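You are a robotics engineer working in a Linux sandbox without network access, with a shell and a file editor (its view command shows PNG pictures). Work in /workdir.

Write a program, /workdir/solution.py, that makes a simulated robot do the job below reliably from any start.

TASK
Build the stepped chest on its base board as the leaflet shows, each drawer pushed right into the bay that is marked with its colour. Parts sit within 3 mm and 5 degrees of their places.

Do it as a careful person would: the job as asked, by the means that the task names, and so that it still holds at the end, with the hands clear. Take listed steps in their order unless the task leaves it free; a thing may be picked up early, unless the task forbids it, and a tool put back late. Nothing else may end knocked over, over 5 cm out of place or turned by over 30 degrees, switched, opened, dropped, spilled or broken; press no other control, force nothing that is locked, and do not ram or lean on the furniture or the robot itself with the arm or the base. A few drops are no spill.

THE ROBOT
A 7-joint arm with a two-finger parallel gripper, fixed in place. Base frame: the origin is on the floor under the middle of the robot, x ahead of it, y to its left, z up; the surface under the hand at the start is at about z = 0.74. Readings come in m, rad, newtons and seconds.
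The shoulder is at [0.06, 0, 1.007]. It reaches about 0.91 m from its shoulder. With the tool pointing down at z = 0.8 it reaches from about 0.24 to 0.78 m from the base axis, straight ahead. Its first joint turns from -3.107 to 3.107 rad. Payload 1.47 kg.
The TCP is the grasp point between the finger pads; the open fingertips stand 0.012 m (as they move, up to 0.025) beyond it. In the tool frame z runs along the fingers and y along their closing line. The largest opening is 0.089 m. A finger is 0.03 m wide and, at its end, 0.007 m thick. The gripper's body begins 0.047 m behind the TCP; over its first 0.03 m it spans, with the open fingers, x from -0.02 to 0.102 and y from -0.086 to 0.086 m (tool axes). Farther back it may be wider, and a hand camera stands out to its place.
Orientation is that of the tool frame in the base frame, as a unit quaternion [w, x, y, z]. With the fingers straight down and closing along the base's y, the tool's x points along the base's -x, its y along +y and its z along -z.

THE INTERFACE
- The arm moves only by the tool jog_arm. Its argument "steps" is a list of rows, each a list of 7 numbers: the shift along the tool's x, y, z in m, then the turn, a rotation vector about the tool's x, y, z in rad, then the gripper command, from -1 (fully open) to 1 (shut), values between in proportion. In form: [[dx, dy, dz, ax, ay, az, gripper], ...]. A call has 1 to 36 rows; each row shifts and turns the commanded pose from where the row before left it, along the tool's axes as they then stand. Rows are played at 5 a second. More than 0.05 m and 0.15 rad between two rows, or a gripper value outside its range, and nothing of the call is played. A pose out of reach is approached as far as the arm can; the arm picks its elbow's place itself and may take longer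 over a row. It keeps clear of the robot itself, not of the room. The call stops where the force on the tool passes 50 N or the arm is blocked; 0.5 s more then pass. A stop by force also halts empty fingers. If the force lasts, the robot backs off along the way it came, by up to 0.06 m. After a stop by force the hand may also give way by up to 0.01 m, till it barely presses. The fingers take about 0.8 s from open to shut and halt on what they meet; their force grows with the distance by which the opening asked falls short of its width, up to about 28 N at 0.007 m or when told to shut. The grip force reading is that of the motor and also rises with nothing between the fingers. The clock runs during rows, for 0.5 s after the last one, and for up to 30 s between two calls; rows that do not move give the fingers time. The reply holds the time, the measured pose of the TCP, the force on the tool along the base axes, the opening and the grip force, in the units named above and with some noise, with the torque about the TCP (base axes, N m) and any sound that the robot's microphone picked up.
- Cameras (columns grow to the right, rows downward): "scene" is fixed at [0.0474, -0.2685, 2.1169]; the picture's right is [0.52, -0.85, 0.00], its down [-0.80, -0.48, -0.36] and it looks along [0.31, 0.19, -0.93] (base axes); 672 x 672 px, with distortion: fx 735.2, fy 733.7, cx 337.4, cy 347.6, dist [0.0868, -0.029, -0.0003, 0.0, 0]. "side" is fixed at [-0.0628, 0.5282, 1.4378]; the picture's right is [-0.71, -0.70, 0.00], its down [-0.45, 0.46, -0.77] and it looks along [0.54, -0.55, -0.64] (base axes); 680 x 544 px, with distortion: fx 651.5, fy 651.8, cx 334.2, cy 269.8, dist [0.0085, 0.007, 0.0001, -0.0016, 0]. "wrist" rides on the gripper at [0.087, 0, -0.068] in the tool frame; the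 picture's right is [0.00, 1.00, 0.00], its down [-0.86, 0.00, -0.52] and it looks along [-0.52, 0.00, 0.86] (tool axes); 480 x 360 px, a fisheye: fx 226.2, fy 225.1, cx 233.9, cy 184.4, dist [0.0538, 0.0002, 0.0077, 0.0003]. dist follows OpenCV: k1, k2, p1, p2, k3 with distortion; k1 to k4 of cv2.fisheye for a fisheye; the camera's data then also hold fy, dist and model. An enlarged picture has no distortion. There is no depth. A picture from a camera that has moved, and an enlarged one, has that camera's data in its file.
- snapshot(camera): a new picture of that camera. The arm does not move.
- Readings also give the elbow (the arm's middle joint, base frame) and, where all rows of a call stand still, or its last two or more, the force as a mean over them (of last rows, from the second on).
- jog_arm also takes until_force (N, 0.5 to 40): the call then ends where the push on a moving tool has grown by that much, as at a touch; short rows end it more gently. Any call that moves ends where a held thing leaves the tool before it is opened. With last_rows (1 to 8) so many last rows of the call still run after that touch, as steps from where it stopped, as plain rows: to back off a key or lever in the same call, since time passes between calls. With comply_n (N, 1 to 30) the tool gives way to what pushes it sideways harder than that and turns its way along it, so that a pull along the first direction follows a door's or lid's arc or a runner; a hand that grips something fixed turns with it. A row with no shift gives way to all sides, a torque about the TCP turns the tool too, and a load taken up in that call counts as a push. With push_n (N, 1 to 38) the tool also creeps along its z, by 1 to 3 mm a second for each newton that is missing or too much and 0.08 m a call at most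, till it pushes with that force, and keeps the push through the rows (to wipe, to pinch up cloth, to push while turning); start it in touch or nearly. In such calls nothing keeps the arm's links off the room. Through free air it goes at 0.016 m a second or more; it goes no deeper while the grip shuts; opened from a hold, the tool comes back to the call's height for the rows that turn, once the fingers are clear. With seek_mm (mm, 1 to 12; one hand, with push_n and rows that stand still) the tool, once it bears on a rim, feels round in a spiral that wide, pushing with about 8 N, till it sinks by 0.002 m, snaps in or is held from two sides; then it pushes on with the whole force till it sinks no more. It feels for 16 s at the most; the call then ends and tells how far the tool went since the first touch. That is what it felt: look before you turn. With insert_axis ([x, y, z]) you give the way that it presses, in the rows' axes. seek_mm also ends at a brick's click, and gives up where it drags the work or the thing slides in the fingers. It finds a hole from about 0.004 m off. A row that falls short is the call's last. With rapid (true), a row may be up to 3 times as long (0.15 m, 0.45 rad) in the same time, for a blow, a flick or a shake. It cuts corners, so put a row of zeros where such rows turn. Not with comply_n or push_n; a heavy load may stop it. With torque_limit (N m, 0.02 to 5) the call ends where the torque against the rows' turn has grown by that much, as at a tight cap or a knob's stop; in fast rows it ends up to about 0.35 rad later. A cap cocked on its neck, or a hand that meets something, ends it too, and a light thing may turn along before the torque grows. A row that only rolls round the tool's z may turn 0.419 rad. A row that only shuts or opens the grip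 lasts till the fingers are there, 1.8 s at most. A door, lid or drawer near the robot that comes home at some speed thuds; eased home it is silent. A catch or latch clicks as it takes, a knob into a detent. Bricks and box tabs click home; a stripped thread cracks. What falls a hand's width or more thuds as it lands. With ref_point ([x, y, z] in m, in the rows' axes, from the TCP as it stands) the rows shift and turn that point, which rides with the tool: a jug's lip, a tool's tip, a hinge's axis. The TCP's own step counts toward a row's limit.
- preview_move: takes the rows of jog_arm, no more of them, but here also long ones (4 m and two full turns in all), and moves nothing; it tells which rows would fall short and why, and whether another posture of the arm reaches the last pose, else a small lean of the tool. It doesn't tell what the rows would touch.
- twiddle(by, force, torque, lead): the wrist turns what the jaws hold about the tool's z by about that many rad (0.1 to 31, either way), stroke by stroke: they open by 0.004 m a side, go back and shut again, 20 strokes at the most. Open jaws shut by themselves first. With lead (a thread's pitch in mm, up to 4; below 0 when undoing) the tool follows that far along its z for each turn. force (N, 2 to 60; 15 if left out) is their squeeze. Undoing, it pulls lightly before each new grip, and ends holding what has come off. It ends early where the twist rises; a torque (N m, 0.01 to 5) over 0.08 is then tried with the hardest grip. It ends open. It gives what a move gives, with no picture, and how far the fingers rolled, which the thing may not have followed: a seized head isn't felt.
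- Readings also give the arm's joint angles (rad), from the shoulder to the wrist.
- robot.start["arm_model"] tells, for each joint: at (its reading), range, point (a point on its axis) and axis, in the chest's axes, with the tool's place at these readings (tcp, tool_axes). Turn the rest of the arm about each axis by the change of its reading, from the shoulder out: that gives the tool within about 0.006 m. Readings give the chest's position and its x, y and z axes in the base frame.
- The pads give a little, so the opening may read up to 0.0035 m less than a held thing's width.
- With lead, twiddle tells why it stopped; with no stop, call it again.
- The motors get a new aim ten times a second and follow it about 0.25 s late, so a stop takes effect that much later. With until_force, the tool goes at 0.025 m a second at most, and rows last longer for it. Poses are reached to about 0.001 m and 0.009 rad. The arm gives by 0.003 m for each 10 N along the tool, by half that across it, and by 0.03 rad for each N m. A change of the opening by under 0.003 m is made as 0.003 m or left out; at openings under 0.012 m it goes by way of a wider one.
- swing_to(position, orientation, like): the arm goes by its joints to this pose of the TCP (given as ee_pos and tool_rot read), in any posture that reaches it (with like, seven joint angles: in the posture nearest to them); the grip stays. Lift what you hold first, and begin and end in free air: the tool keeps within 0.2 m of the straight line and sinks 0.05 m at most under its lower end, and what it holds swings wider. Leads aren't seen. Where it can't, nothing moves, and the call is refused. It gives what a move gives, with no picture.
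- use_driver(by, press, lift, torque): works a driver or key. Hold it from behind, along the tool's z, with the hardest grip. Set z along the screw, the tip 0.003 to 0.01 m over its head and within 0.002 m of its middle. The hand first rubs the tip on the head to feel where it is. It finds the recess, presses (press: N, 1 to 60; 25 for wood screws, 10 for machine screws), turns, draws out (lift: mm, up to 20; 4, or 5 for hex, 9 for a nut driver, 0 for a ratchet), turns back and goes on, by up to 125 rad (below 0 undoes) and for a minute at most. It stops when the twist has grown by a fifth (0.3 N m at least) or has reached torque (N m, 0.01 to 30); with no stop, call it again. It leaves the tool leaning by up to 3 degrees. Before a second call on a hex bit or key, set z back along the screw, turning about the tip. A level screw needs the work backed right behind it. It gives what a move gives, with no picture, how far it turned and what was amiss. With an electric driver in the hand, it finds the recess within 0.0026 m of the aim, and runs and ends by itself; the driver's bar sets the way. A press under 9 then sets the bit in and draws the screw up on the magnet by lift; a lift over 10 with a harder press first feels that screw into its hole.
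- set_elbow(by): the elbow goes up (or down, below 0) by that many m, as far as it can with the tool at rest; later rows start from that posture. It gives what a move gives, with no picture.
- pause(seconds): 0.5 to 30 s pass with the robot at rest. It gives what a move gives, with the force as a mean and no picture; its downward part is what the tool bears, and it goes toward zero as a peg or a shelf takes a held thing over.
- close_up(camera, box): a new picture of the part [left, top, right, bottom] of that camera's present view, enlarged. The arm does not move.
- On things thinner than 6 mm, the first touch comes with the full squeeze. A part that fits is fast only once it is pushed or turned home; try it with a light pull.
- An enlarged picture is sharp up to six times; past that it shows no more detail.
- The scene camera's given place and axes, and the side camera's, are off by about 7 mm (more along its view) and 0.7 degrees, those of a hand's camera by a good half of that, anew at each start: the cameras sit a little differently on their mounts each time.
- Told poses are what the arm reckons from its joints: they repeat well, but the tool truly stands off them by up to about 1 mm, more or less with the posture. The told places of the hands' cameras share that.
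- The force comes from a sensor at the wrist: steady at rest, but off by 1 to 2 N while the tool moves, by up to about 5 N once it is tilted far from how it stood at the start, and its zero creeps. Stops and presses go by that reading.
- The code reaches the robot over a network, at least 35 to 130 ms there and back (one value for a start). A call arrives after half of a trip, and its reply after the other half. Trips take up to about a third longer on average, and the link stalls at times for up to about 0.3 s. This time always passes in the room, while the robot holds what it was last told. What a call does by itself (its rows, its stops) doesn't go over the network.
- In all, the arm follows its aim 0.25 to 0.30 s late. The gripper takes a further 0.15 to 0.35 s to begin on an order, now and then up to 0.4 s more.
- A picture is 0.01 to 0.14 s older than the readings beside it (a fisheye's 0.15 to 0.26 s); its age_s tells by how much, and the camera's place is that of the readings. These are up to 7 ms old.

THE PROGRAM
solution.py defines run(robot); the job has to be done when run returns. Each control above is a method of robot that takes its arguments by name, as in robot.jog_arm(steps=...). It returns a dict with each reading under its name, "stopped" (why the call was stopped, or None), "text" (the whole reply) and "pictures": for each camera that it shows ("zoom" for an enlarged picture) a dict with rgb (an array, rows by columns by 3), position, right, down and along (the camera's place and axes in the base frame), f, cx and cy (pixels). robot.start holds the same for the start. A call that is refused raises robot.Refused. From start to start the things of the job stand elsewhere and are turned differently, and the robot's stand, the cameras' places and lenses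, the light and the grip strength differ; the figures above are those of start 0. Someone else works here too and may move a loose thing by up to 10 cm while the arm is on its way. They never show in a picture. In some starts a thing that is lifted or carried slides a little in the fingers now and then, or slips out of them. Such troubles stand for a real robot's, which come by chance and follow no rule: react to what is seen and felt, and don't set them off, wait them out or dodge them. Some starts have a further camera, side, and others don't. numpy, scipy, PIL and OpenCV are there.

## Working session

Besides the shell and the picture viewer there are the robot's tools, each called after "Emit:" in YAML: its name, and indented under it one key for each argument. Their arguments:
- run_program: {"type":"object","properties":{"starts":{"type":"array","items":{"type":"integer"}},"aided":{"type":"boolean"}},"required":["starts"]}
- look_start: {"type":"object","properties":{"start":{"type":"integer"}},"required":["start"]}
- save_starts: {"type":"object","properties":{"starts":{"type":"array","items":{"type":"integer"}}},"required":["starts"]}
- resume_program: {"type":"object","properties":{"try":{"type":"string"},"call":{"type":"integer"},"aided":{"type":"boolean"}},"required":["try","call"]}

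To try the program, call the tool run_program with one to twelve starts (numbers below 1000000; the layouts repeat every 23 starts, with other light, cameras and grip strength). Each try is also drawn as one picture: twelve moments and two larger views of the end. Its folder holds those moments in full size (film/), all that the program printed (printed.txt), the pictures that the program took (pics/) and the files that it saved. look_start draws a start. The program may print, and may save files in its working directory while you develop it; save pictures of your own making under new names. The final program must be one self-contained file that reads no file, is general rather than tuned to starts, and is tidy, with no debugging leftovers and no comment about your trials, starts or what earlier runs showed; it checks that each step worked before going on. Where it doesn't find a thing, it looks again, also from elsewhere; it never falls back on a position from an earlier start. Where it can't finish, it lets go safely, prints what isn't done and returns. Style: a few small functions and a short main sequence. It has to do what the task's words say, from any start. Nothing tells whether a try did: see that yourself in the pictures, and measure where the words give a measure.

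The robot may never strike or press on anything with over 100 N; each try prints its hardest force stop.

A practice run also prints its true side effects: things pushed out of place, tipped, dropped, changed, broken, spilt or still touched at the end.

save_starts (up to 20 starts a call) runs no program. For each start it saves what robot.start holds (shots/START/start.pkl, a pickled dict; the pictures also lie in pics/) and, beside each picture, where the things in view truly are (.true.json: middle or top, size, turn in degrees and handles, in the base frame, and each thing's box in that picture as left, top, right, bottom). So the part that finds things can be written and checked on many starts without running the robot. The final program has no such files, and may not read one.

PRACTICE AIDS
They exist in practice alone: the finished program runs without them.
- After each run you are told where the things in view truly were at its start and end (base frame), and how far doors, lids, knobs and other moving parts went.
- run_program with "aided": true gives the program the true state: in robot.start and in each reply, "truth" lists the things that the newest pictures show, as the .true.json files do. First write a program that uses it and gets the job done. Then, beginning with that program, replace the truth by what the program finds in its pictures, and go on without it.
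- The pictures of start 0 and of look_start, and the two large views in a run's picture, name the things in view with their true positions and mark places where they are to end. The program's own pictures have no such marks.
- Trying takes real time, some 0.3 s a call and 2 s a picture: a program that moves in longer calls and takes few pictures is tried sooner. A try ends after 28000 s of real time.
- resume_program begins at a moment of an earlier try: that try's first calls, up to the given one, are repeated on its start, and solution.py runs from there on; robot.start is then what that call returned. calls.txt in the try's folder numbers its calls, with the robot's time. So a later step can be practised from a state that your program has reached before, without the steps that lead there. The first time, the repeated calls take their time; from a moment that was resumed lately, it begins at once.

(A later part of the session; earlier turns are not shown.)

```bash
cd /workdir; cat handling.py
```

```text
from bench import *


# ---------------------------------------------------------------- gripping

Grasp = namedtuple("Grasp", "pose width")
PLAY = 12
NUDGES = ((0, 0), (0, 0), (0, 1), (0, -1), (1.4, 0), (-1.4, 0),
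          (1.4, 1.2), (-1.4, -1.2), (1.4, -1.2), (-1.4, 1.2), (2.8, 0), (-2.8, 0))
LEVEL_FORCES = (1.6, 2.2)  # N; little more would tip the carcass
SLIDES = ((0.94, ([0], (0, 5), np.linspace(-0.15, 0.15, 5))),
          (0.87, (range(-12, 13, 6), (-4, 2, 8), np.linspace(-0.15, 0.15, 4))),
          (0.7, ((-6, 0, 6), (0, 6), np.linspace(-0.55, 0.55, 12))))


def pinch(at, depth, width, camera_side, lean=0.0):
    """A grasp from above whose fingers cross the point at (mm) and end depth beyond it."""
    return Grasp(shift(*at) @ hand(camera_side, lean) @ shift(z=depth - tip_length(width)), width)


def corner_pinch(at, width, camera_side, lean):
    """A grasp that has the fingertips' corners away from the camera at that point (mm)."""
    return Grasp(shift(*at) @ hand(camera_side, lean) @ shift(15, 0, -tip_length(width)), width)


def rising(T):
    """The steepest way up in the plane of the pads, with the tool at T."""
    return unit([0, 0, 1] - T[2, 1] * T[:3, 1])


def can_grasp(bench, T, grasp, but=None):
    """Whether the hand has room and reach to come down to this grasp on a part at T."""
    P, blocks, obstacles = T @ grasp.pose, hand_blocks(grasp.width, PLAY), boxes(bench.solids(but))
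    if P[2, 2] > -0.35 or abs(P[2, 1]) > 0.8 or gap(boxes([(P, blocks)]), obstacles) < 0:
        return False
    if any((abs(step_between(P, Q)) < np.repeat([8 * MM, 0.1], 3)).all() for Q in bench.failed):
        return False
    above = shift(*rising(P) * 50) @ P
    high = bench.arm.overhead(above)
    path = [shift(*rising(P) * 25) @ P, *sweep(above, high, [above[:3, 3], high[:3, 3]])]
    return gap(boxes([(Q, blocks) for Q in path]), obstacles) > 0 and bench.arm.reaches(P, above)


def deepest(tip, blocks, obstacles):
    """How far (mm) the hand can go on along its fingers from the pose tip."""
    depth = 0
    for step in (1.5, 11, 5.5, 2.8, 1.4, 0.7, 0.35):
        if gap(boxes([(tip @ shift(z=depth + step), blocks)]), obstacles) > 0.3:
            depth += step
        elif not depth:
            break
    return depth


def grasps_on(shape, T, solids):
    """Grasps across the shape's handles that the hand has room for with the part at T, the firmest first."""
    obstacles, weight, found = boxes(solids + [(T, shape.blocks)]), np.ptp(shape.blocks[0], axis=1).prod() / MM ** 3, []
    for block, axis in shape.handles:
        bounds, size = shape.blocks[block], np.ptp(shape.blocks[block], axis=1) / MM
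        width, blocks = size[axis], hand_blocks(size[axis], PLAY)
        if width > FULL_OPENING - 6 or abs(T[2, axis]) > 0.75:
            continue
        face = box_corners([np.linspace(*bounds[k], 50) if k != axis else bounds[k].mean() for k in range(3)])
        down = unit(T[2, axis] * np.eye(3)[axis] - T[2, :3])
        for closing, lean in product((np.eye(3)[axis], -np.eye(3)[axis]), np.arange(-1.2, 1.21, 0.2)):
            frame = pose(bounds.mean(1), np.c_[np.cross(closing, down), closing, down]) @ turn(y=lean)
            points, middle = apply(inv(frame), face)[:, ::2] / MM, apply(inv(frame), shape.middle)[::2] / MM
            for across in np.linspace(points[:, 0].min() - 10, points[:, 0].max() + 10, 15):
                under = points[abs(points[:, 0] - across) < 14.5]
                tip = frame @ shift(across, 0, under[:, 1].min() - tip_length(width))
                most = deepest(T @ tip, blocks, obstacles)
                for depth in {most, min(most, 10)}:
                    patch = under[under[:, 1] < under[:, 1].min() + depth]
                    if len(patch) / len(face) * size.prod() / width > 8:
                        spread = np.linalg.norm(patch - patch.mean(0), axis=1).mean()
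                        firmness = spread / (1 + weight * np.linalg.norm(patch.mean(0) - middle) / 4e6)
                        found.append((min(firmness, 5) * (1 - 0.15 * abs(lean)), Grasp(tip @ shift(z=depth), width)))
    return [grasp for _, grasp in sorted(found, key=lambda entry: -entry[0])]


def grip(bench, thing, T, grasp, lift):
    """Looks closely at the thing, which lies at T, grips it and lifts it; fingertips that end near the mat feel for it."""
    arm = bench.arm
    up, upright = rising(T @ grasp.pose), abs(T[2, :3]) > 0.7
    bench.failed.append(T @ grasp.pose)
    arm.set_opening(grasp.width + PLAY, wait=False)
    arm.travel(shift(*up * 50) @ T @ grasp.pose)
    view = bench.eye.look(apply(T, thing.shape.corners), 10)
    spread = np.r_[np.where(upright, 0.5, 3), np.where(upright, 20, 1)]
    guesses = [shift(*(T @ grasp.pose)[:3, 1] * aside) @ T for aside in (0, 2.5, -2.5)]
    T, support = best_of(refine([view], thing.shape, P, spread, blockers=bench.solids(thing)) for P in guesses)
    print(f"{thing.name[:9]} {support:.2f}", end=" ")  # DEBUG
    if support < 0.42:
        raise Trouble("it is not where it was")
    bench.forget(thing)
    arm.go(shift(*up * 30) @ T @ grasp.pose, rest=0)
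    arm.move(T @ grasp.pose, speed=10, until_force=8)
    if np.linalg.norm((arm.pose - T @ grasp.pose)[:3, 3]) > 3 * MM:
        raise Trouble("the fingers met something")
    if gap(boxes([(arm.pose, finger_blocks(grasp.width))]), boxes(bench.solids()[:1])) < 2:
        arm.set_opening(grasp.width + 5)
        arm.press((0, 0, -3), 1, 2)
    arm.set_opening(grasp.width - 8)
    if abs(arm.opening - grasp.width) > 0.8: print(f"w{arm.opening - grasp.width:.1f}", end=" ")  # DEBUG
    if abs(arm.opening - grasp.width) > 2.5:
        raise Trouble("the fingers did not close on it")
    bench.failed.pop()
    arm.holding = arm.opening
    along_pads = step_between(arm.pose, T @ grasp.pose) * (1, 0, 1, 0, 1, 0)
    bench.load = thing._replace(pose=step_pose(along_pads) @ inv(grasp.pose))
    arm.go(shift(*up * lift) @ arm.aim, speed=10, rest=0, until_force=15)


def let_go(arm, away):
    arm.set_opening(arm.opening + 8)
    arm.glide(away, speed=10, rest=2)


# ---------------------------------------------------------------- carrying and putting in

def routes(bench, T):
    """Tool paths that take the held part clear of everything to the tool pose T, low and short ones first.
    With each, whether it turns the hand the long way round, which unwinds the wrist."""
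    arm, (_, shape, held) = bench.arm, bench.load
    obstacles, blocks, middle = boxes(bench.solids()), hand_blocks(arm.opening), pose(apply(held, shape.middle))
    A, B = arm.aim @ middle, T @ middle
    start, end, options, blocked = A[:3, 3], B[:3, 3], [], set()
    sway = np.arctan2(end[1], end[0]) - np.arctan2(start[1], start[0])
    unwinding = 1 if arm.reply["joint angles"][6] + sway > wrapped(heading(B, 1) - heading(A, 1)) else -1
    vias = [(start + end) / 2] + [apply(bench.chest, np.array([x, y, 0]) * MM)
                                  for x in range(-300, 301, 50) for y in range(-130, 171, 50)]
    for via, rise, hop, long_way in product(vias, np.arange(0, 0.22, 0.02), (0, 0.03, 0.07), (False, True)):
        low = start[2] + rise
        high = max(low, end[2]) + hop
        risk = sum(np.linalg.norm((via - point)[:2]) * (1 + 8 * (height - bench.floor))
                   for point, height in ((start, low), (end, high)))
        corners = [(*start[:2], low), (*via[:2], low), (*via[:2], high), (*end[:2], high)]
        options.append((risk + 4 * (high - start[2]) + 0.4 * long_way, corners, long_way))
    for _, corners, long_way in sorted(options, key=lambda option: option[0]):
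        path = []
        for P in sweep(A, B, corners, unwinding * long_way):
            path.append(P @ inv(middle))
            cell = tuple(np.rint(P[:3] * [4, 4, 4, 70]).flat)
            if cell in blocked or gap(boxes([(path[-1], blocks), (path[-1] @ held, shape.blocks)]), obstacles) < 11:
                blocked.add(cell)
                break
        else:
            yield long_way, path + [T]


def carry(bench, T):
    tries = {False: 0, True: 0}
    import time; t = time.process_time()  # DEBUG
    for long_way, path in routes(bench, T):
        tries[long_way] += 1
        if tries[long_way] <= 4 and bench.arm.can_follow(path):
            print(f"c{len(path)}h{(path[0] - bench.arm.aim)[2, 3] * 1e3:.0f}" + "long" * long_way + f"t{time.process_time() - t:.0f}" * (time.process_time() - t > 2), end=" ")  # DEBUG
            return bench.arm.go(*path, rest=2)
        if min(tries.values()) >= 4:
            break
    print("carry high", end=" ")  # DEBUG
    bench.arm.travel(T)


def measure_held(bench, trust):
    """Looks how the part lies in the hand, since it may have slid between the pads; returns its pose in the tool frame."""
    _, shape, held = bench.load
    view = bench.eye.look(apply(bench.arm.pose @ held, shape.corners), 14)
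    pivot = np.clip(apply(inv(held), [0, 0, 15 * MM]), shape.corners.min(0), shape.corners.max(0))
    closing, pads = abs(held[1, :3]) > 0.7, pose(apply(held, pivot))

    def fitted(T, play, reaches=(1.5, 1, 0.7, 0.5, 0.5)):
        spread = np.r_[np.where(closing, 0.5, play), np.where(closing, 10 * play, 4 + 4 * play)]
        return refine([view], shape, T, spread, reaches, bench.solids(), pivot)
    T, support = fitted(view.tool @ held, 0.6)
    print(f"held {support:.2f}", end=" ")  # DEBUG
    for enough, slides in SLIDES:
        if support < enough:
            starts = [view.tool @ pads @ shift(x, 0, z) @ turn(y=tilt) @ inv(pads) @ held
                      for x, z, tilt in product(*slides)]
            rough = sorted((fitted(P, 4, (4, 3, 2, 1.2)) for P in starts), key=lambda fit: -fit[1])
            slid = best_of(fitted(P, 2) for P, _ in rough[:4])
            if slid[1] > support + trust:
                T, support = slid
                print(f"SLID {support:.2f}", step_between(view.tool @ held, T) * 1e3, end=" ")  # DEBUG
    return inv(view.tool) @ T


def measure_guides(bench, guides, point):
    """How far the things that guide the held part stand off their places, at that base-frame point."""
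    view = bench.eye.look(point + box_corners([(-42, 42)] * 2 + [(-12, 12)]) * MM, 0)
    offsets, weights = [np.zeros(3)], [0.1]
    for guide in guides:
        blockers = [(view.tool @ bench.load.pose, bench.load.shape.blocks)] + bench.solids(guide)
        T, support = refine([view], guide.shape, guide.pose, (0.7, 0.7, 0.5, 3, 3, 6), (2, 1.2, 0.7, 0.5, 0.5), blockers)
        offsets.append(apply(T @ inv(guide.pose), point) - point)
        weights.append(support)
    return pose(np.average(offsets, axis=0, weights=weights))


def line_up(bench, stand, mouth, lead, way):
    """Brings the held part from the stand to the mouth, and looks there whether it has slid meanwhile; if it seems so,
    it is measured anew at the stand, against a plainer background. Returns its pose in the hand."""
    arm = bench.arm
    for last in (False, False, True):
        held = bench.load.pose
        arm.go(shift(*way * 8) @ mouth @ inv(held), rest=0)
        arm.settle(mouth @ inv(held), apply(held, lead), way)
        if last or np.linalg.norm(apply(measure_held(bench, 0.06), lead) - apply(held, lead)) < 0.8 * MM:
            return held
        print("again", end=" ")  # DEBUG
        arm.go(shift(*way * 8) @ arm.aim, stand @ inv(held), speed=15, rest=2)
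        bench.load = bench.load._replace(pose=measure_held(bench, 0.03))


def insert(bench, place, guides, axis, lead, entry, stop, aside=(0, 0, 0)):
    """Moves the held part in against the axis until it is stop (mm) short of its place.
    Its point lead meets the guides entry (mm) short of the place; it is first measured that far aside from there."""
    arm, axis = bench.arm, np.array(axis)
    way, lead, tail = place[:3, :3] @ axis, np.array(lead) * MM, (lead + axis * (entry - stop)) * MM
    mouth, stand = apply(place @ shift(*axis * entry), lead), place @ shift(*axis * (entry + 14) + aside)
    gentle, firm = (5, 10) if abs(way[2]) > 0.5 else LEVEL_FORCES
    carry(bench, stand @ inv(bench.load.pose))
    for attempt, nudge in enumerate(NUDGES):
        held, closing = measure_held(bench, 0.03 if attempt == 1 else 0.06), arm.pose[:3, 1]
        bench.load = bench.load._replace(pose=held)
        goal = shift(*np.dot(nudge, [np.cross(way, closing), closing])) @ measure_guides(bench, guides, mouth) @ place
        room = gap(boxes([(goal @ shift(*axis * stop) @ inv(held), hand_blocks(arm.opening))]), boxes(bench.solids()))
        if room < -1: print(f"room {room:.1f}", end=" ")  # DEBUG
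        if guides and room < -4:
            raise Trouble("it lies wrongly in the hand")
        held = line_up(bench, stand, goal @ shift(*axis * (entry + 2)), lead, way)

        def to_go(point, short):
            return (apply(goal, point) - apply(arm.pose @ held, point)) / MM + way * short
        if not arm.press(way * (to_go(lead, max(entry - 5, stop)) @ way), 1.5, gentle):
            for _ in range(3):
                if not arm.press(to_go(tail, stop), 4, firm):
                    break
        left = -to_go(lead, stop) @ way
        if left > 2 or arm.reply["stopped"]: print(f"left {left:.1f}", *[np.round(arm.reply["force"])] * bool(arm.reply["stopped"]), end=" ")  # DEBUG
        if left < np.clip(entry / 2 + 1, 4.8, 10) or not guides:
            return
        arm.glide(way * (to_go(lead, entry + 8) @ way), speed=5)
        arm.go(stand @ inv(held), speed=15, rest=2)
    raise Trouble("it did not go in")


# ---------------------------------------------------------------- putting a part right

def is_free(bench, thing, T, margin):
    return gap(boxes([(T, thing.shape.blocks)]), boxes(bench.solids(thing)[1:])) > margin


def on_the_mat(bench, thing, attitudes):
    """Poses with these attitudes on free places of the mat, the nearest places first."""
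    near = sorted(bench.spots, key=lambda spot: np.linalg.norm(spot - bench.arm.pose[:3, 3])
                  + 3 * max(0, 0.45 - np.linalg.norm(spot[:2])))
    for spot, R in product(near, attitudes):
        lowest = apply(R, thing.shape.corners)[:, 2].min()
        T = pose(spot - [*apply(R, thing.shape.middle)[:2], lowest], R[:3, :3])
        if is_free(bench, thing, T, 15) and not bench.in_the_way(thing.shape, T):
            yield T


def stands(bench, thing):
    """Free places where such a part can wait the right way up: a slot of its rack, its rails, or for a drawer the mat."""
    shape = thing.shape
    if shape is DRAWER:
        return on_the_mat(bench, thing, [turn(z=heading(bench.chest))])
    homes = [home.pose for home in bench.homes if home.shape is shape or {home.name, thing.name} <= set(UPRIGHTS)]
    return (T for home in homes if is_free(bench, thing, home, -1)
            for T in shape.turned(home, (X, Y, Z) if shape.twins and shape is not CREST else (Z,)))


def across_the_rack(bench, thing, R):
    """Poses in which a flat part lies across the panels' rack, so that the fingers can reach below it."""
    for _, rack, P in bench.fixtures:
        for x, yaw in product((-105, -70, -35, 0, 35, 70, 105), (-np.pi / 2, np.pi / 2)) if rack is PANEL_RACK else ():
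            T = P @ shift(x, 0, rack.plan_z + thing.shape.size[Y]) @ turn(z=yaw) @ R @ pose(-thing.shape.middle)
            if is_free(bench, thing, shift(z=10) @ T, 8):
                yield T


def layovers(bench, thing, ends):
    """Lists of poses from which one more grasp brings the thing to one of the ends."""
    shape = thing.shape
    for axis in (X, Y) if shape is DRAWER else [np.ptp(shape.blocks[0], axis=1).argmin()]:
        for down in [np.eye(3)[axis]] + [-np.eye(3)[axis]] * (shape is not DRAWER or axis == X):
            R = pose(rotation=Rotation.align_vectors([0, 0, -1], down)[0].as_matrix())
            sites = [(0, on_the_mat(bench, thing, [turn(z=yaw) @ R for yaw in np.arange(0, 6.2, np.pi / 6)]))]
            sites += [(25, across_the_rack(bench, thing, R))] * (shape is CREST or shape in PANELS.values())
            for height, places in sites:
                lying = pose([0, 0, bench.floor + height * MM - apply(R, shape.corners)[:, 2].min()]) @ R
                onward = list(islice((grasp for grasp in grasps_on(shape, lying, bench.solids()[:1])
                                      if any(can_grasp(bench, T, grasp, thing) for T in ends)), 4))
                if onward:
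                    handy = (T for T in places if any(can_grasp(bench, T, grasp, thing) for grasp in onward))
                    yield list(islice(handy, 12))


def set_down(bench, T):
    """Puts the held part down at T, in a rack's slot, on the rails or on the mat, and looks how it lies."""
    name, shape, _ = bench.load
    up, corners, sunk, guides, aside = T[2, :3], apply(T, shape.corners), 0, [], np.zeros(3)
    lowest = shape.middle / MM - up * np.ptp(corners[:, 2]) / MM / 2
    for rack in bench.fixtures:
        if rack.shape in (UPRIGHT_RACK, PANEL_RACK) and abs(up[Z]) > 0.9 and rests_on(rack, Thing(name, shape, T)):
            sunk, (x, y) = rack.shape.plan_z - (corners[:, 2].min() - bench.floor) / MM, shape.blocks[0, :2, 1] / MM + 0.5
            guides = [Thing("slot", Shape(ring(-x, x, -y, y, lowest[2] + sunk * up[2]), [(0,) * 6]), T)]
            aside[Y] = -30 * np.sign(T[:2, Y] @ T[:2, 3]) * (rack.shape is PANEL_RACK)
    insert(bench, T, guides, up, lowest, sunk, -1.5, aside)
    let_go(bench.arm, rising(bench.arm.pose) * 50)
    bench.last_seen = corners.mean(0)
    bench.examine(name, shape, T)


def plan_drag(bench, thing):
    """A pose for the shut fingertips on top of the thing, and the level move (mm) that gives it the most room."""
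    _, shape, T = thing
    blocks, options = hand_blocks(0), []
    obstacles, itself = boxes(bench.solids(thing)[1:]), boxes([(T, shape.blocks)])
    for yaw, length in product(np.arange(0, 6.2, np.pi / 8), (30, 60, 90, 120)):
        move = turn(z=yaw)[:3, 0] * length
        gaps = [gap(boxes([(shift(*move * share) @ T, shape.blocks)]), obstacles, 40) for share in np.linspace(0, 1, 7)]
        middle = apply(shift(*move) @ T, shape.middle)
        astray = min(np.linalg.norm((middle - spot)[:2]) for spot in bench.spots) / MM
        if min(gaps) > min(gaps[0], 0) - 1.5:
            options.append((gaps[-1] - astray / 3 - length / 10, move))
    for _, move in sorted(options, key=lambda option: -option[0]):
        for ahead, side in product((0.2, 0.35, 0), np.arange(0, 6.2, np.pi / 6)):
            spot = apply(T, shape.middle) + unit(move) * ahead * np.ptp(apply(T, shape.corners) @ unit(move))
            tip = pose([*spot[:2], apply(T, shape.corners)[:, 2].max() + 2 * MM]) @ hand(side) @ shift(z=-tip_length(0))
            tip = tip @ shift(z=deepest(tip, blocks, itself))
            path = [(shift(*move * share) @ tip, blocks) for share in np.linspace(0, 1, 7)]
            if can_grasp(bench, np.eye(4), Grasp(tip, 0), thing) and gap(boxes(path), obstacles) > 1:
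                return tip, move
    raise Lost("it lies where the hand cannot get at it")


def drag(bench, thing):
    """Draws a part into the open under the fingertips."""
    arm, (tip, move) = bench.arm, plan_drag(bench, thing)
    print("\n  drag", move.round(), end=" ")  # DEBUG
    bench.forget(thing)
    bench.failed.append(tip)
    arm.set_opening(0, wait=False)
    arm.travel(shift(z=25) @ tip)
    arm.move(shift(z=-8) @ tip, speed=3, until_force=3)
    arm.move(shift(*move) @ arm.aim, speed=6, push_n=4)
    bench.last_seen = arm.pose[:3, 3]
    arm.glide((0, 0, 30), speed=10)
    arm.set_opening(FULL_OPENING, wait=False)


def plan_restage(bench, thing, grasps):
    """A grasp and a place that bring the thing to a stand, or one step nearer to that.
    If grasps are given, it is a stand where one of them can take it."""
    ends = list(islice((T for T in stands(bench, thing) if not grasps
                        or any(can_grasp(bench, P, grasp, thing) for grasp in grasps for P in thing.shape.alike(T))), 8))
    handles = grasps_on(thing.shape, thing.pose, bench.solids(thing))
    for places in chain([ends], layovers(bench, thing, ends)):
        for handle in handles:
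            fitting = (T for T in places if can_grasp(bench, T, handle, thing))
            for T in islice(fitting, 1):
                if can_grasp(bench, thing.pose, handle, thing):
                    return handle, T
    return None, None


def restage(bench, thing, grasps=()):
    handle, T = plan_restage(bench, thing, grasps)
    if not handle:
        drag(bench, thing)
        raise Trouble("it had to be drawn into the open")
    print(f"\n  restage w{handle.width:.0f} lean {np.arccos(-(thing.pose @ handle.pose)[2, 2]):.2f} {np.arccos(-(T @ handle.pose)[2, 2]):.2f} to", apply(inv(bench.chest) @ T, thing.shape.middle).round(3) * 1e3, T[2, :3].round(), f"@{bench.arm.robot.n}", end=" ")  # DEBUG
    grip(bench, thing, thing.pose, handle, 30)
    set_down(bench, T)


def take(bench, part, place, grasps, lift):
    """Grips such a part with the first of the grasps that the hand has room for, after putting it right if need be.
    Parts that lie in the way of the work are dealt with first."""
    for _ in range(6):
        things = bench.find(part.name)
        things = [thing for thing in bench.stock if bench.in_the_way(thing.shape, thing.pose)][:1] or things
        if things[0].name != part.name:
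            restage(bench, things[0])
            continue
        for thing in things:
            for T, grasp in product(sorted(part.shape.alike(thing.pose), key=lambda T: -np.trace(inv(T) @ place)), grasps):
                if T[2, 2] > 0.9 and can_grasp(bench, T, grasp, thing):
                    return grip(bench, thing, T, grasp, lift)
        restage(bench, things[0], grasps)
    raise Trouble("the hand cannot get at it")


def unload(bench, neatly):
    """Puts the held part back where such parts wait, or else on the mat: as it is held now, or with the hand straight."""
    arm, held = bench.arm, bench.load.pose
    attitudes = [[turn(z=yaw) @ pose(rotation=(T @ held)[:3, :3]) for yaw in (0, 1.5, -1.5)]
                 for T in (arm.pose, hand(heading(arm.pose, 1) + np.pi / 2))]
    bare = (shift(z=rise) @ T for rise, some in product((0, 6, 15), attitudes) for T in on_the_mat(bench, bench.load, some))
    for T in chain(stands(bench, bench.load) if neatly else [], bare):
        if can_grasp(bench, T, Grasp(inv(held), arm.opening)):
            return set_down(bench, T)
    raise Lost("there is no place to put it down")
```

```bash
cd /workdir; cat core.py; cat mk.sh; cat fake.py
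```

```text
"""Builds the stepped chest with the hand camera: find, grip, measure in the hand, fit, check."""
import cv2
import numpy as np
from scipy.optimize import least_squares
from scipy.spatial.transform import Rotation

MM = 1e-3
FULL_OPENING = 88.8


class Trouble(Exception):
    """A step did not work; it may be tried again."""


class Lost(Exception):
    """The job cannot go on."""


# ---------------------------------------------------------------- poses

def pose(position=(0, 0, 0), rotation=np.eye(3)):
    T = np.eye(4)
    T[:3, :3], T[:3, 3] = rotation, position
    return T


def shift(x=0, y=0, z=0):
    """A translation in millimetres."""
    return pose(np.array([x, y, z]) * MM)


def turn(x=0, y=0, z=0):
    """A rotation by a rotation vector in radians."""
    return pose(rotation=Rotation.from_rotvec([x, y, z]).as_matrix())


def step_pose(step):
    return pose(step[:3]) @ turn(*step[3:6])


def step_between(A, B):
    """Shift and rotation vector that lead from A to B, in A's axes."""
    D = inv(A) @ B
    return np.r_[D[:3, 3], Rotation.from_matrix(D[:3, :3]).as_rotvec()]


def inv(T):
    return pose(-T[:3, :3].T @ T[:3, 3], T[:3, :3].T)


def apply(T, points):
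    return np.asarray(points) @ T[:3, :3].T + T[:3, 3]


def unit(vectors):
    return vectors / (np.linalg.norm(vectors, axis=-1, keepdims=True) + 1e-12)


def wrapped(angle):
    return (angle + np.pi) % (2 * np.pi) - np.pi


def heading(T, axis=0):
    return np.arctan2(T[1, axis], T[0, axis])


def hand(camera_side, lean=0.0):
    """Fingers down, the camera towards that azimuth, the wrist leaning towards the camera."""
    return turn(z=camera_side) @ turn(y=lean) @ turn(x=np.pi)


def tip_length(opening):
    """How far (mm) the fingertips stand beyond the TCP at this opening (mm)."""
    return np.sqrt(55 ** 2 - (opening / 2 - 8.94) ** 2) - 30


def finger_blocks(opening, play=0):
    """The fingers, their links and the gripper's body in the tool frame, from this opening to play mm wider."""
    tip, inner, outer = tip_length(opening), opening / 2 + 0.6, min(opening + play, FULL_OPENING) / 2
    blocks = [(-23, 23, -56, 56, -150, -46)]
    for side in (-1, 1):
        blocks += [(-15, 15, *sorted([side * inner, side * (outer + 8)]), tip - 43, tip),
                   (-9, 9, *sorted([side * inner, side * (outer + 13)]), tip - 43, tip - 7),
                   (-15, 15, *sorted([side * inner, side * (outer + 42)]), -70, tip - 43)]
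    return np.array(blocks).reshape(-1, 3, 2) * MM


def hand_blocks(opening, play=0):
    """The whole hand: the fingers, the camera, the box on its other side and the wrist."""
    rest = [(20, 104, -26, 26, -110, -45), (-58, -20, -36, 36, -124, -83), (-50, 50, -50, 50, -330, -122)]
    return np.concatenate([finger_blocks(opening, play), np.reshape(rest, (-1, 3, 2)) * MM])


def box_corners(bounds):
    return np.array(np.meshgrid(*bounds)).reshape(3, -1).T


def boxes(solids):
    """Middles, axes and half sizes of all blocks in a list of (pose, blocks)."""
    listed = [(apply(T, blocks.mean(2)), np.tile(T[:3, :3].T, (len(blocks), 1, 1)), np.ptp(blocks, axis=2) / 2)
              for T, blocks in solids]
    return [np.concatenate(column) for column in zip(*listed)]


def gap(first, second, enough=20):
    """The least distance (mm, up to enough) between two sets of boxes, by separating axes; below 0 if they overlap."""
    (middle_a, axes_a, half_a), (middle_b, axes_b, half_b) = first, second
    span = (half_a[:, None] @ abs(axes_a)) + (half_b[:, None] @ abs(axes_b))[:, 0]
    i, j = np.nonzero((abs(middle_a[:, None] - middle_b) - span < enough * MM).all(-1))
    a, b = axes_a[i], axes_b[j]
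    crossed = np.cross(a[:, :, None], b[:, None]).reshape(-1, 9, 3) + 1e-7
    axes = np.concatenate([a, b, unit(crossed)], 1)
    reach = abs(axes @ a.swapaxes(1, 2)) @ half_a[i, :, None] + abs(axes @ b.swapaxes(1, 2)) @ half_b[j, :, None]
    apart = (abs(axes @ (middle_a[i] - middle_b[j])[..., None]) - reach).max(1)
    return apart.min(initial=enough * MM) / MM


def sweep(A, B, corners, extra_turns=0):
    """Poses about 20 mm apart along straight lines through the corners, turning from A's attitude to B's on the way."""
    swing = wrapped(heading(B, 1) - heading(A, 1)) + 2 * np.pi * extra_turns
    tilt = step_between(turn(z=swing) @ A, B)[3:]
    along = np.r_[0, np.cumsum(np.linalg.norm(np.diff(corners, axis=0), axis=1) + 1e-6)]
    count = int(max(along[-1] / (20 * MM), abs(swing) / 0.15, np.linalg.norm(tilt) / 0.15)) + 1
    for share in np.arange(count + 1) / count:
        position = [np.interp(share * along[-1], along, values) for values in np.transpose(corners)]
        yield pose(position) @ turn(z=share * swing) @ pose(rotation=A[:3, :3]) @ turn(*share * tilt)


# ---------------------------------------------------------------- the arm

class Arm:
    """Motion in base-frame poses on top of the robot's relative rows."""

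    def __init__(self, robot):
        self.robot = robot
        self.model = robot.start["arm_model"]
        self.grip, self.holding = -1.0, 0
        self.dice = np.random.default_rng(0)
        self.read(robot.start, moved_freely=False)

    def read(self, reply, moved_freely=True):
        self.reply = reply
        w, x, y, z = reply["tool_rot"]
        self.pose = pose(reply["ee_pos"], Rotation.from_quat([x, y, z, w]).as_matrix())
        self.opening = reply["grip_width"] / MM
        if moved_freely:
            lag = step_between(self.pose, self.aim)
            moved_freely = np.linalg.norm(lag[:3]) < 1.5 * MM and np.linalg.norm(lag[3:]) < 0.015
        if not moved_freely:
            self.aim = self.pose
        if self.holding and ("left the tool" in str(reply["stopped"]) or self.opening < self.holding - 3):
            self.holding = 0
            raise Trouble("it slipped out of the fingers")

    def forward(self, joints):
        m, T = self.model, np.eye(4)
        turns = Rotation.from_rotvec(np.array(m["axis"]) * (joints - m["at"])[:, None]).as_matrix()
        for R, point in zip(turns, np.array(m["point"])):
            T = T @ pose(point - R @ point, R)
        return pose(self.reply["chest position"]) @ T @ pose(m["tcp"], np.array(m["tool_axes"]).T)

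    def posture(self, T):
        """Joint angles for T that keep clear of the joints' ends, or None if out of reach."""
        def cost(q):
            miss = step_between(self.forward(q), T)
            ends = np.maximum(0, [abs(q[6]) - 2.4, q[3] - 2.65, 0.7 - q[3], abs(q[1]) - 1.3])
            return np.r_[miss[:3] * 300, miss[3:] * 100, 2 * ends, 0.1 * q[2], 0.1 * q[4]]
        azimuth = np.arctan2(T[1, 3], T[0, 3] - 0.06)
        roll = wrapped(azimuth - heading(T))
        low, high = np.array(self.model["range"]).T
        best = None
        for side in {np.sign(roll) or 1, 1, -1} if abs(roll) > 2.3 else (0,):
            wrist = 2.4 * side if side else roll
            seed = [azimuth - 0.7 * side, 0.2, 0.7 * side, 1.8, 0, 1.2, wrist]
            fit = least_squares(cost, seed, bounds=(low, high), max_nfev=40, ftol=1e-3)
            if best is None or fit.cost < best.cost:
                best = fit
        reached = np.linalg.norm(best.fun[:6]) < 0.3 and 0.62 < best.x[3] < 3
        return best.x if reached else None

    def reaches(self, *poses):
        return all(self.posture(T) is not None for T in poses)

    def rows(self, targets, speed):
        """Rows along straight lines through the targets, speed mm to a row at most."""
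        rows, at = [], self.aim
        for target in targets:
            start, step = at, step_between(at, target)
            count = int(max(np.linalg.norm(step[:3]) / MM / speed, np.linalg.norm(step[3:]) / 0.12)) + 1
            for k in range(1, count + 1):
                following = start @ step_pose(step * k / count)
                rows.append([*map(float, step_between(at, following)), self.grip])
                at = following
        return rows

    def move(self, *targets, speed=30, rest=1, **options):
        """Goes through the targets; returns why it stopped early, or None."""
        rows = self.rows(targets, speed) + [[0] * 6 + [self.grip]] * rest
        for first in range(0, len(rows), 36):
            for row in rows[first:first + 36]:
                self.aim = self.aim @ step_pose(row)
            reply = self.robot.jog_arm(steps=rows[first:first + 36], **options)
            self.read(reply, moved_freely=not reply["stopped"])
            if reply["stopped"]:
                return reply["stopped"]
        return None

    def go(self, *targets, **options):
        """A move through free air that has to arrive."""
        stopped = self.move(*targets, **options)
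        miss = step_between(self.pose, targets[-1])
        if stopped or np.linalg.norm(miss[:3]) > 4 * MM or np.linalg.norm(miss[3:]) > 0.04:
            raise Trouble(f"the arm did not arrive ({stopped or 'out of reach'})")

    def overhead(self, T):
        """The pose above T, clear of the bench and well within reach; above a low pose the hand hangs straight."""
        spoke = T[:2, 3] - [0.06, 0]
        spoke *= np.clip(np.linalg.norm(spoke), 0.33, 0.55) / np.linalg.norm(spoke)
        attitude = T if T[2, 3] > 1.02 else hand(heading(T, 1) + np.pi / 2)
        return pose([0.06 + spoke[0], spoke[1], max(T[2, 3], 1.07)], attitude[:3, :3])

    def travel(self, T):
        """Up, across the bench by the joints, and down to T, warily among the things on the bench."""
        like, above = self.posture(T), self.overhead(T)
        if like is None:
            raise Trouble("a place is out of reach")
        if self.pose[2, 3] < 1.06:
            self.move(shift(z=25) @ self.aim, self.overhead(self.pose), rest=0)
        if self.pose[2, 3] < 1.02:
            self.go(self.overhead(self.pose) @ turn(z=-0.3 * self.reply["joint angles"][6]), rest=2)
        if not self.swing(above, like):
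            middle = pose([0.5, 0, 1.12]) @ hand(0)
            if not (self.swing(middle, self.posture(middle)) and self.swing(above, like)):
                raise Trouble("the arm found no way there")
        if T[2, 3] < 0.92:
            self.go(above @ step_pose(step_between(above, T) * (above[2, 3] - 0.92) / (above[2, 3] - T[2, 3])), rest=0)
            self.go(T, rest=2, until_force=12)
        else:
            self.go(T, rest=2)

    def swing(self, T, like):
        x, y, z, w = Rotation.from_matrix(T[:3, :3]).as_quat()
        try:
            reply = self.robot.swing_to(position=T[:3, 3].tolist(), orientation=[w, x, y, z], like=like.tolist())
        except self.robot.Refused:
            return False
        self.read(reply, moved_freely=False)
        return True

    def can_follow(self, path):
        """Whether the arm gets through these poses from its present posture."""
        path = [self.aim, *path[:-1:len(path) // 30 + 1], path[-1]]
        rows = [[*map(float, step_between(A, B)), self.grip] for A, B in zip(path, path[1:])]
        try:
            text = self.robot.preview_move(steps=rows)["text"]
        except self.robot.Refused as refusal:
            text = f"fall short {refusal}"
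        return "fall short" not in text

    def settle(self, T, point, axis):
        """Brings a point of the tool to its place under T, finely so across the axis, unless it touches on the way.
        The arm moves in small steps, so a slight turn about the point gives it other places to reach."""
        if self.move(T, speed=5, rest=2, until_force=4):
            return
        for attempt in range(14):
            miss, twist = apply(T, point) - apply(self.pose, point), step_between(self.pose, T)[3:]
            miss, slack = miss - axis * (miss @ axis), 1 + attempt / 10
            if np.linalg.norm(twist) < 0.008 * slack:
                if np.linalg.norm(miss) < 0.35 * MM * slack:
                    return
                twist = (twist + self.dice.uniform(-0.004, 0.004, 3)) * (attempt % 3 == 2)
            self.go(pose(miss) @ self.aim @ pose(point) @ turn(*twist) @ pose(-point), rest=2)

    def glide(self, offset, **options):
        """A straight move by this base-frame offset (mm)."""
        return self.move(shift(*offset) @ self.aim, **options)

    def press(self, offset, speed, force):
        """A glide that ends where it meets this force (N); returns whether it did."""
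        before = np.array(self.reply["force"])
        stopped = self.glide(offset, speed=speed, rest=2, until_force=force)
        return bool(stopped) or (before - self.reply["force"]) @ unit(offset) > force

    def set_opening(self, opening, wait=True):
        self.grip, self.holding = float(np.clip(1 - 2 * opening / FULL_OPENING, -1, 1)), 0
        if wait:
            self.move(rest=4)


# ---------------------------------------------------------------- the hand camera

def camera_pose(picture):
    return pose(picture["position"], np.array([picture["right"], picture["down"], picture["along"]]).T)


class View:
    """An enlarged picture with the tool's pose at that moment."""

    def __init__(self, picture, eye):
        self.rgb, self.eye, self.opening = picture["rgb"], eye, eye.arm.opening
        self.f, self.centre = picture["f"], np.array([picture["cx"], picture["cy"]])
        self.told = camera_pose(picture)
        self.smooth = cv2.GaussianBlur(np.sqrt(self.rgb.astype(np.float32)), (0, 0), 0.7)

    @property
    def camera(self):
        return self.told @ self.eye.error

    @property
    def tool(self):
        return self.told @ inv(self.eye.mount)

    def pixels(self, points, camera=None):
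        local = apply(inv(self.camera if camera is None else camera), points)
        return local[..., :2] / np.maximum(local[..., 2:], 1e-3) * self.f + self.centre

    def fingers(self):
        return self.tool, finger_blocks(self.opening) + np.array([-1.4, 1.4]) * MM

    def clear(self):
        """1 where the fingers do not fill the picture."""
        mask = np.ones(self.rgb.shape[:2], np.float32)
        for block in self.fingers()[1]:
            corners = self.pixels(apply(self.tool, box_corners(block)))
            cv2.fillConvexPoly(mask, cv2.convexHull(np.clip(corners, -5000, 5000).astype(np.int32)), 0)
        return mask

    def inside(self, pixels, margin=4):
        return ((pixels > margin) & (pixels < np.array(self.rgb.shape[1::-1]) - 1 - margin)).all(-1)


def sample(image, pixels):
    flat = pixels.reshape(len(pixels), -1, 2).astype(np.float32)
    values = cv2.remap(image, flat, None, cv2.INTER_LINEAR, borderMode=cv2.BORDER_REPLICATE)
    return values.reshape(pixels.shape[:-1] + image.shape[2:])


class Eye:
    """The hand camera: its told place on the tool as a mean of all readings, and that place's error once it is measured."""

    def __init__(self, arm):
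        self.arm, self.lens = arm, arm.robot.start["pictures"]["wrist"]
        self.mount, self.readings = inv(arm.pose) @ camera_pose(self.lens), 1
        self.error = np.eye(4)

    def look(self, points, margin=6):
        """An enlarged picture of these base-frame points."""
        local = apply(inv(self.arm.pose @ self.mount @ self.error), points)
        radius = np.hypot(local[:, 0], local[:, 1]) + 1e-9
        angle = np.arctan2(radius, local[:, 2])
        angle *= 1 + sum(k * angle ** (2 * n + 2) for n, k in enumerate(self.lens["dist"]))
        pixels = local[:, :2] * (angle / radius)[:, None] * self.lens["f"] + [self.lens["cx"], self.lens["cy"]]
        size = np.array(self.lens["rgb"].shape[1::-1])
        low = np.clip(pixels.min(0) - margin, [40, 0], size - [80, 40])
        high = np.clip(pixels.max(0) + margin, low + 40, size - [40, 0])
        reply = self.arm.robot.close_up(camera="wrist", box=[*map(float, low), *map(float, high)])
        view, self.readings = View(reply["pictures"]["zoom"], self), self.readings + 1
        self.mount = self.mount @ step_pose(step_between(self.arm.pose @ self.mount, view.told) / self.readings)
        return view

    def viewpoint(self, point, distance, orientation, angle=0.0):
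        """The tool pose from which the point lies that far off, at that angle from the fingers' direction."""
        sight = np.array([-np.sin(angle), 0, np.cos(angle)]) * distance
        return pose(point) @ orientation @ pose(-sight - self.mount[:3, 3])
#!/bin/bash
# mk.sh RESUME UNTIL DROP
sed -e "s|^RESUME=.*|RESUME=$1|" -e "s|^UNTIL=.*|UNTIL=${2:-20}|" -e "s|^DROP=.*|DROP=${3:-{\}}|" /workdir/dev_main.py > /workdir/solution.py; grep -E '^(RESUME|UNTIL|DROP)' /workdir/solution.py | tr '\n' ' '
import pickle,devrun
from skills import *
class R:
    Refused=Exception;n=0
def bench_of(path):
    r=R();st=devrun.U(open(f'/workdir/runs/{path}.pkl','rb')).load();r.start=st['start']
    return devrun.restore(r,f'/workdir/runs/{path}.pkl')
```

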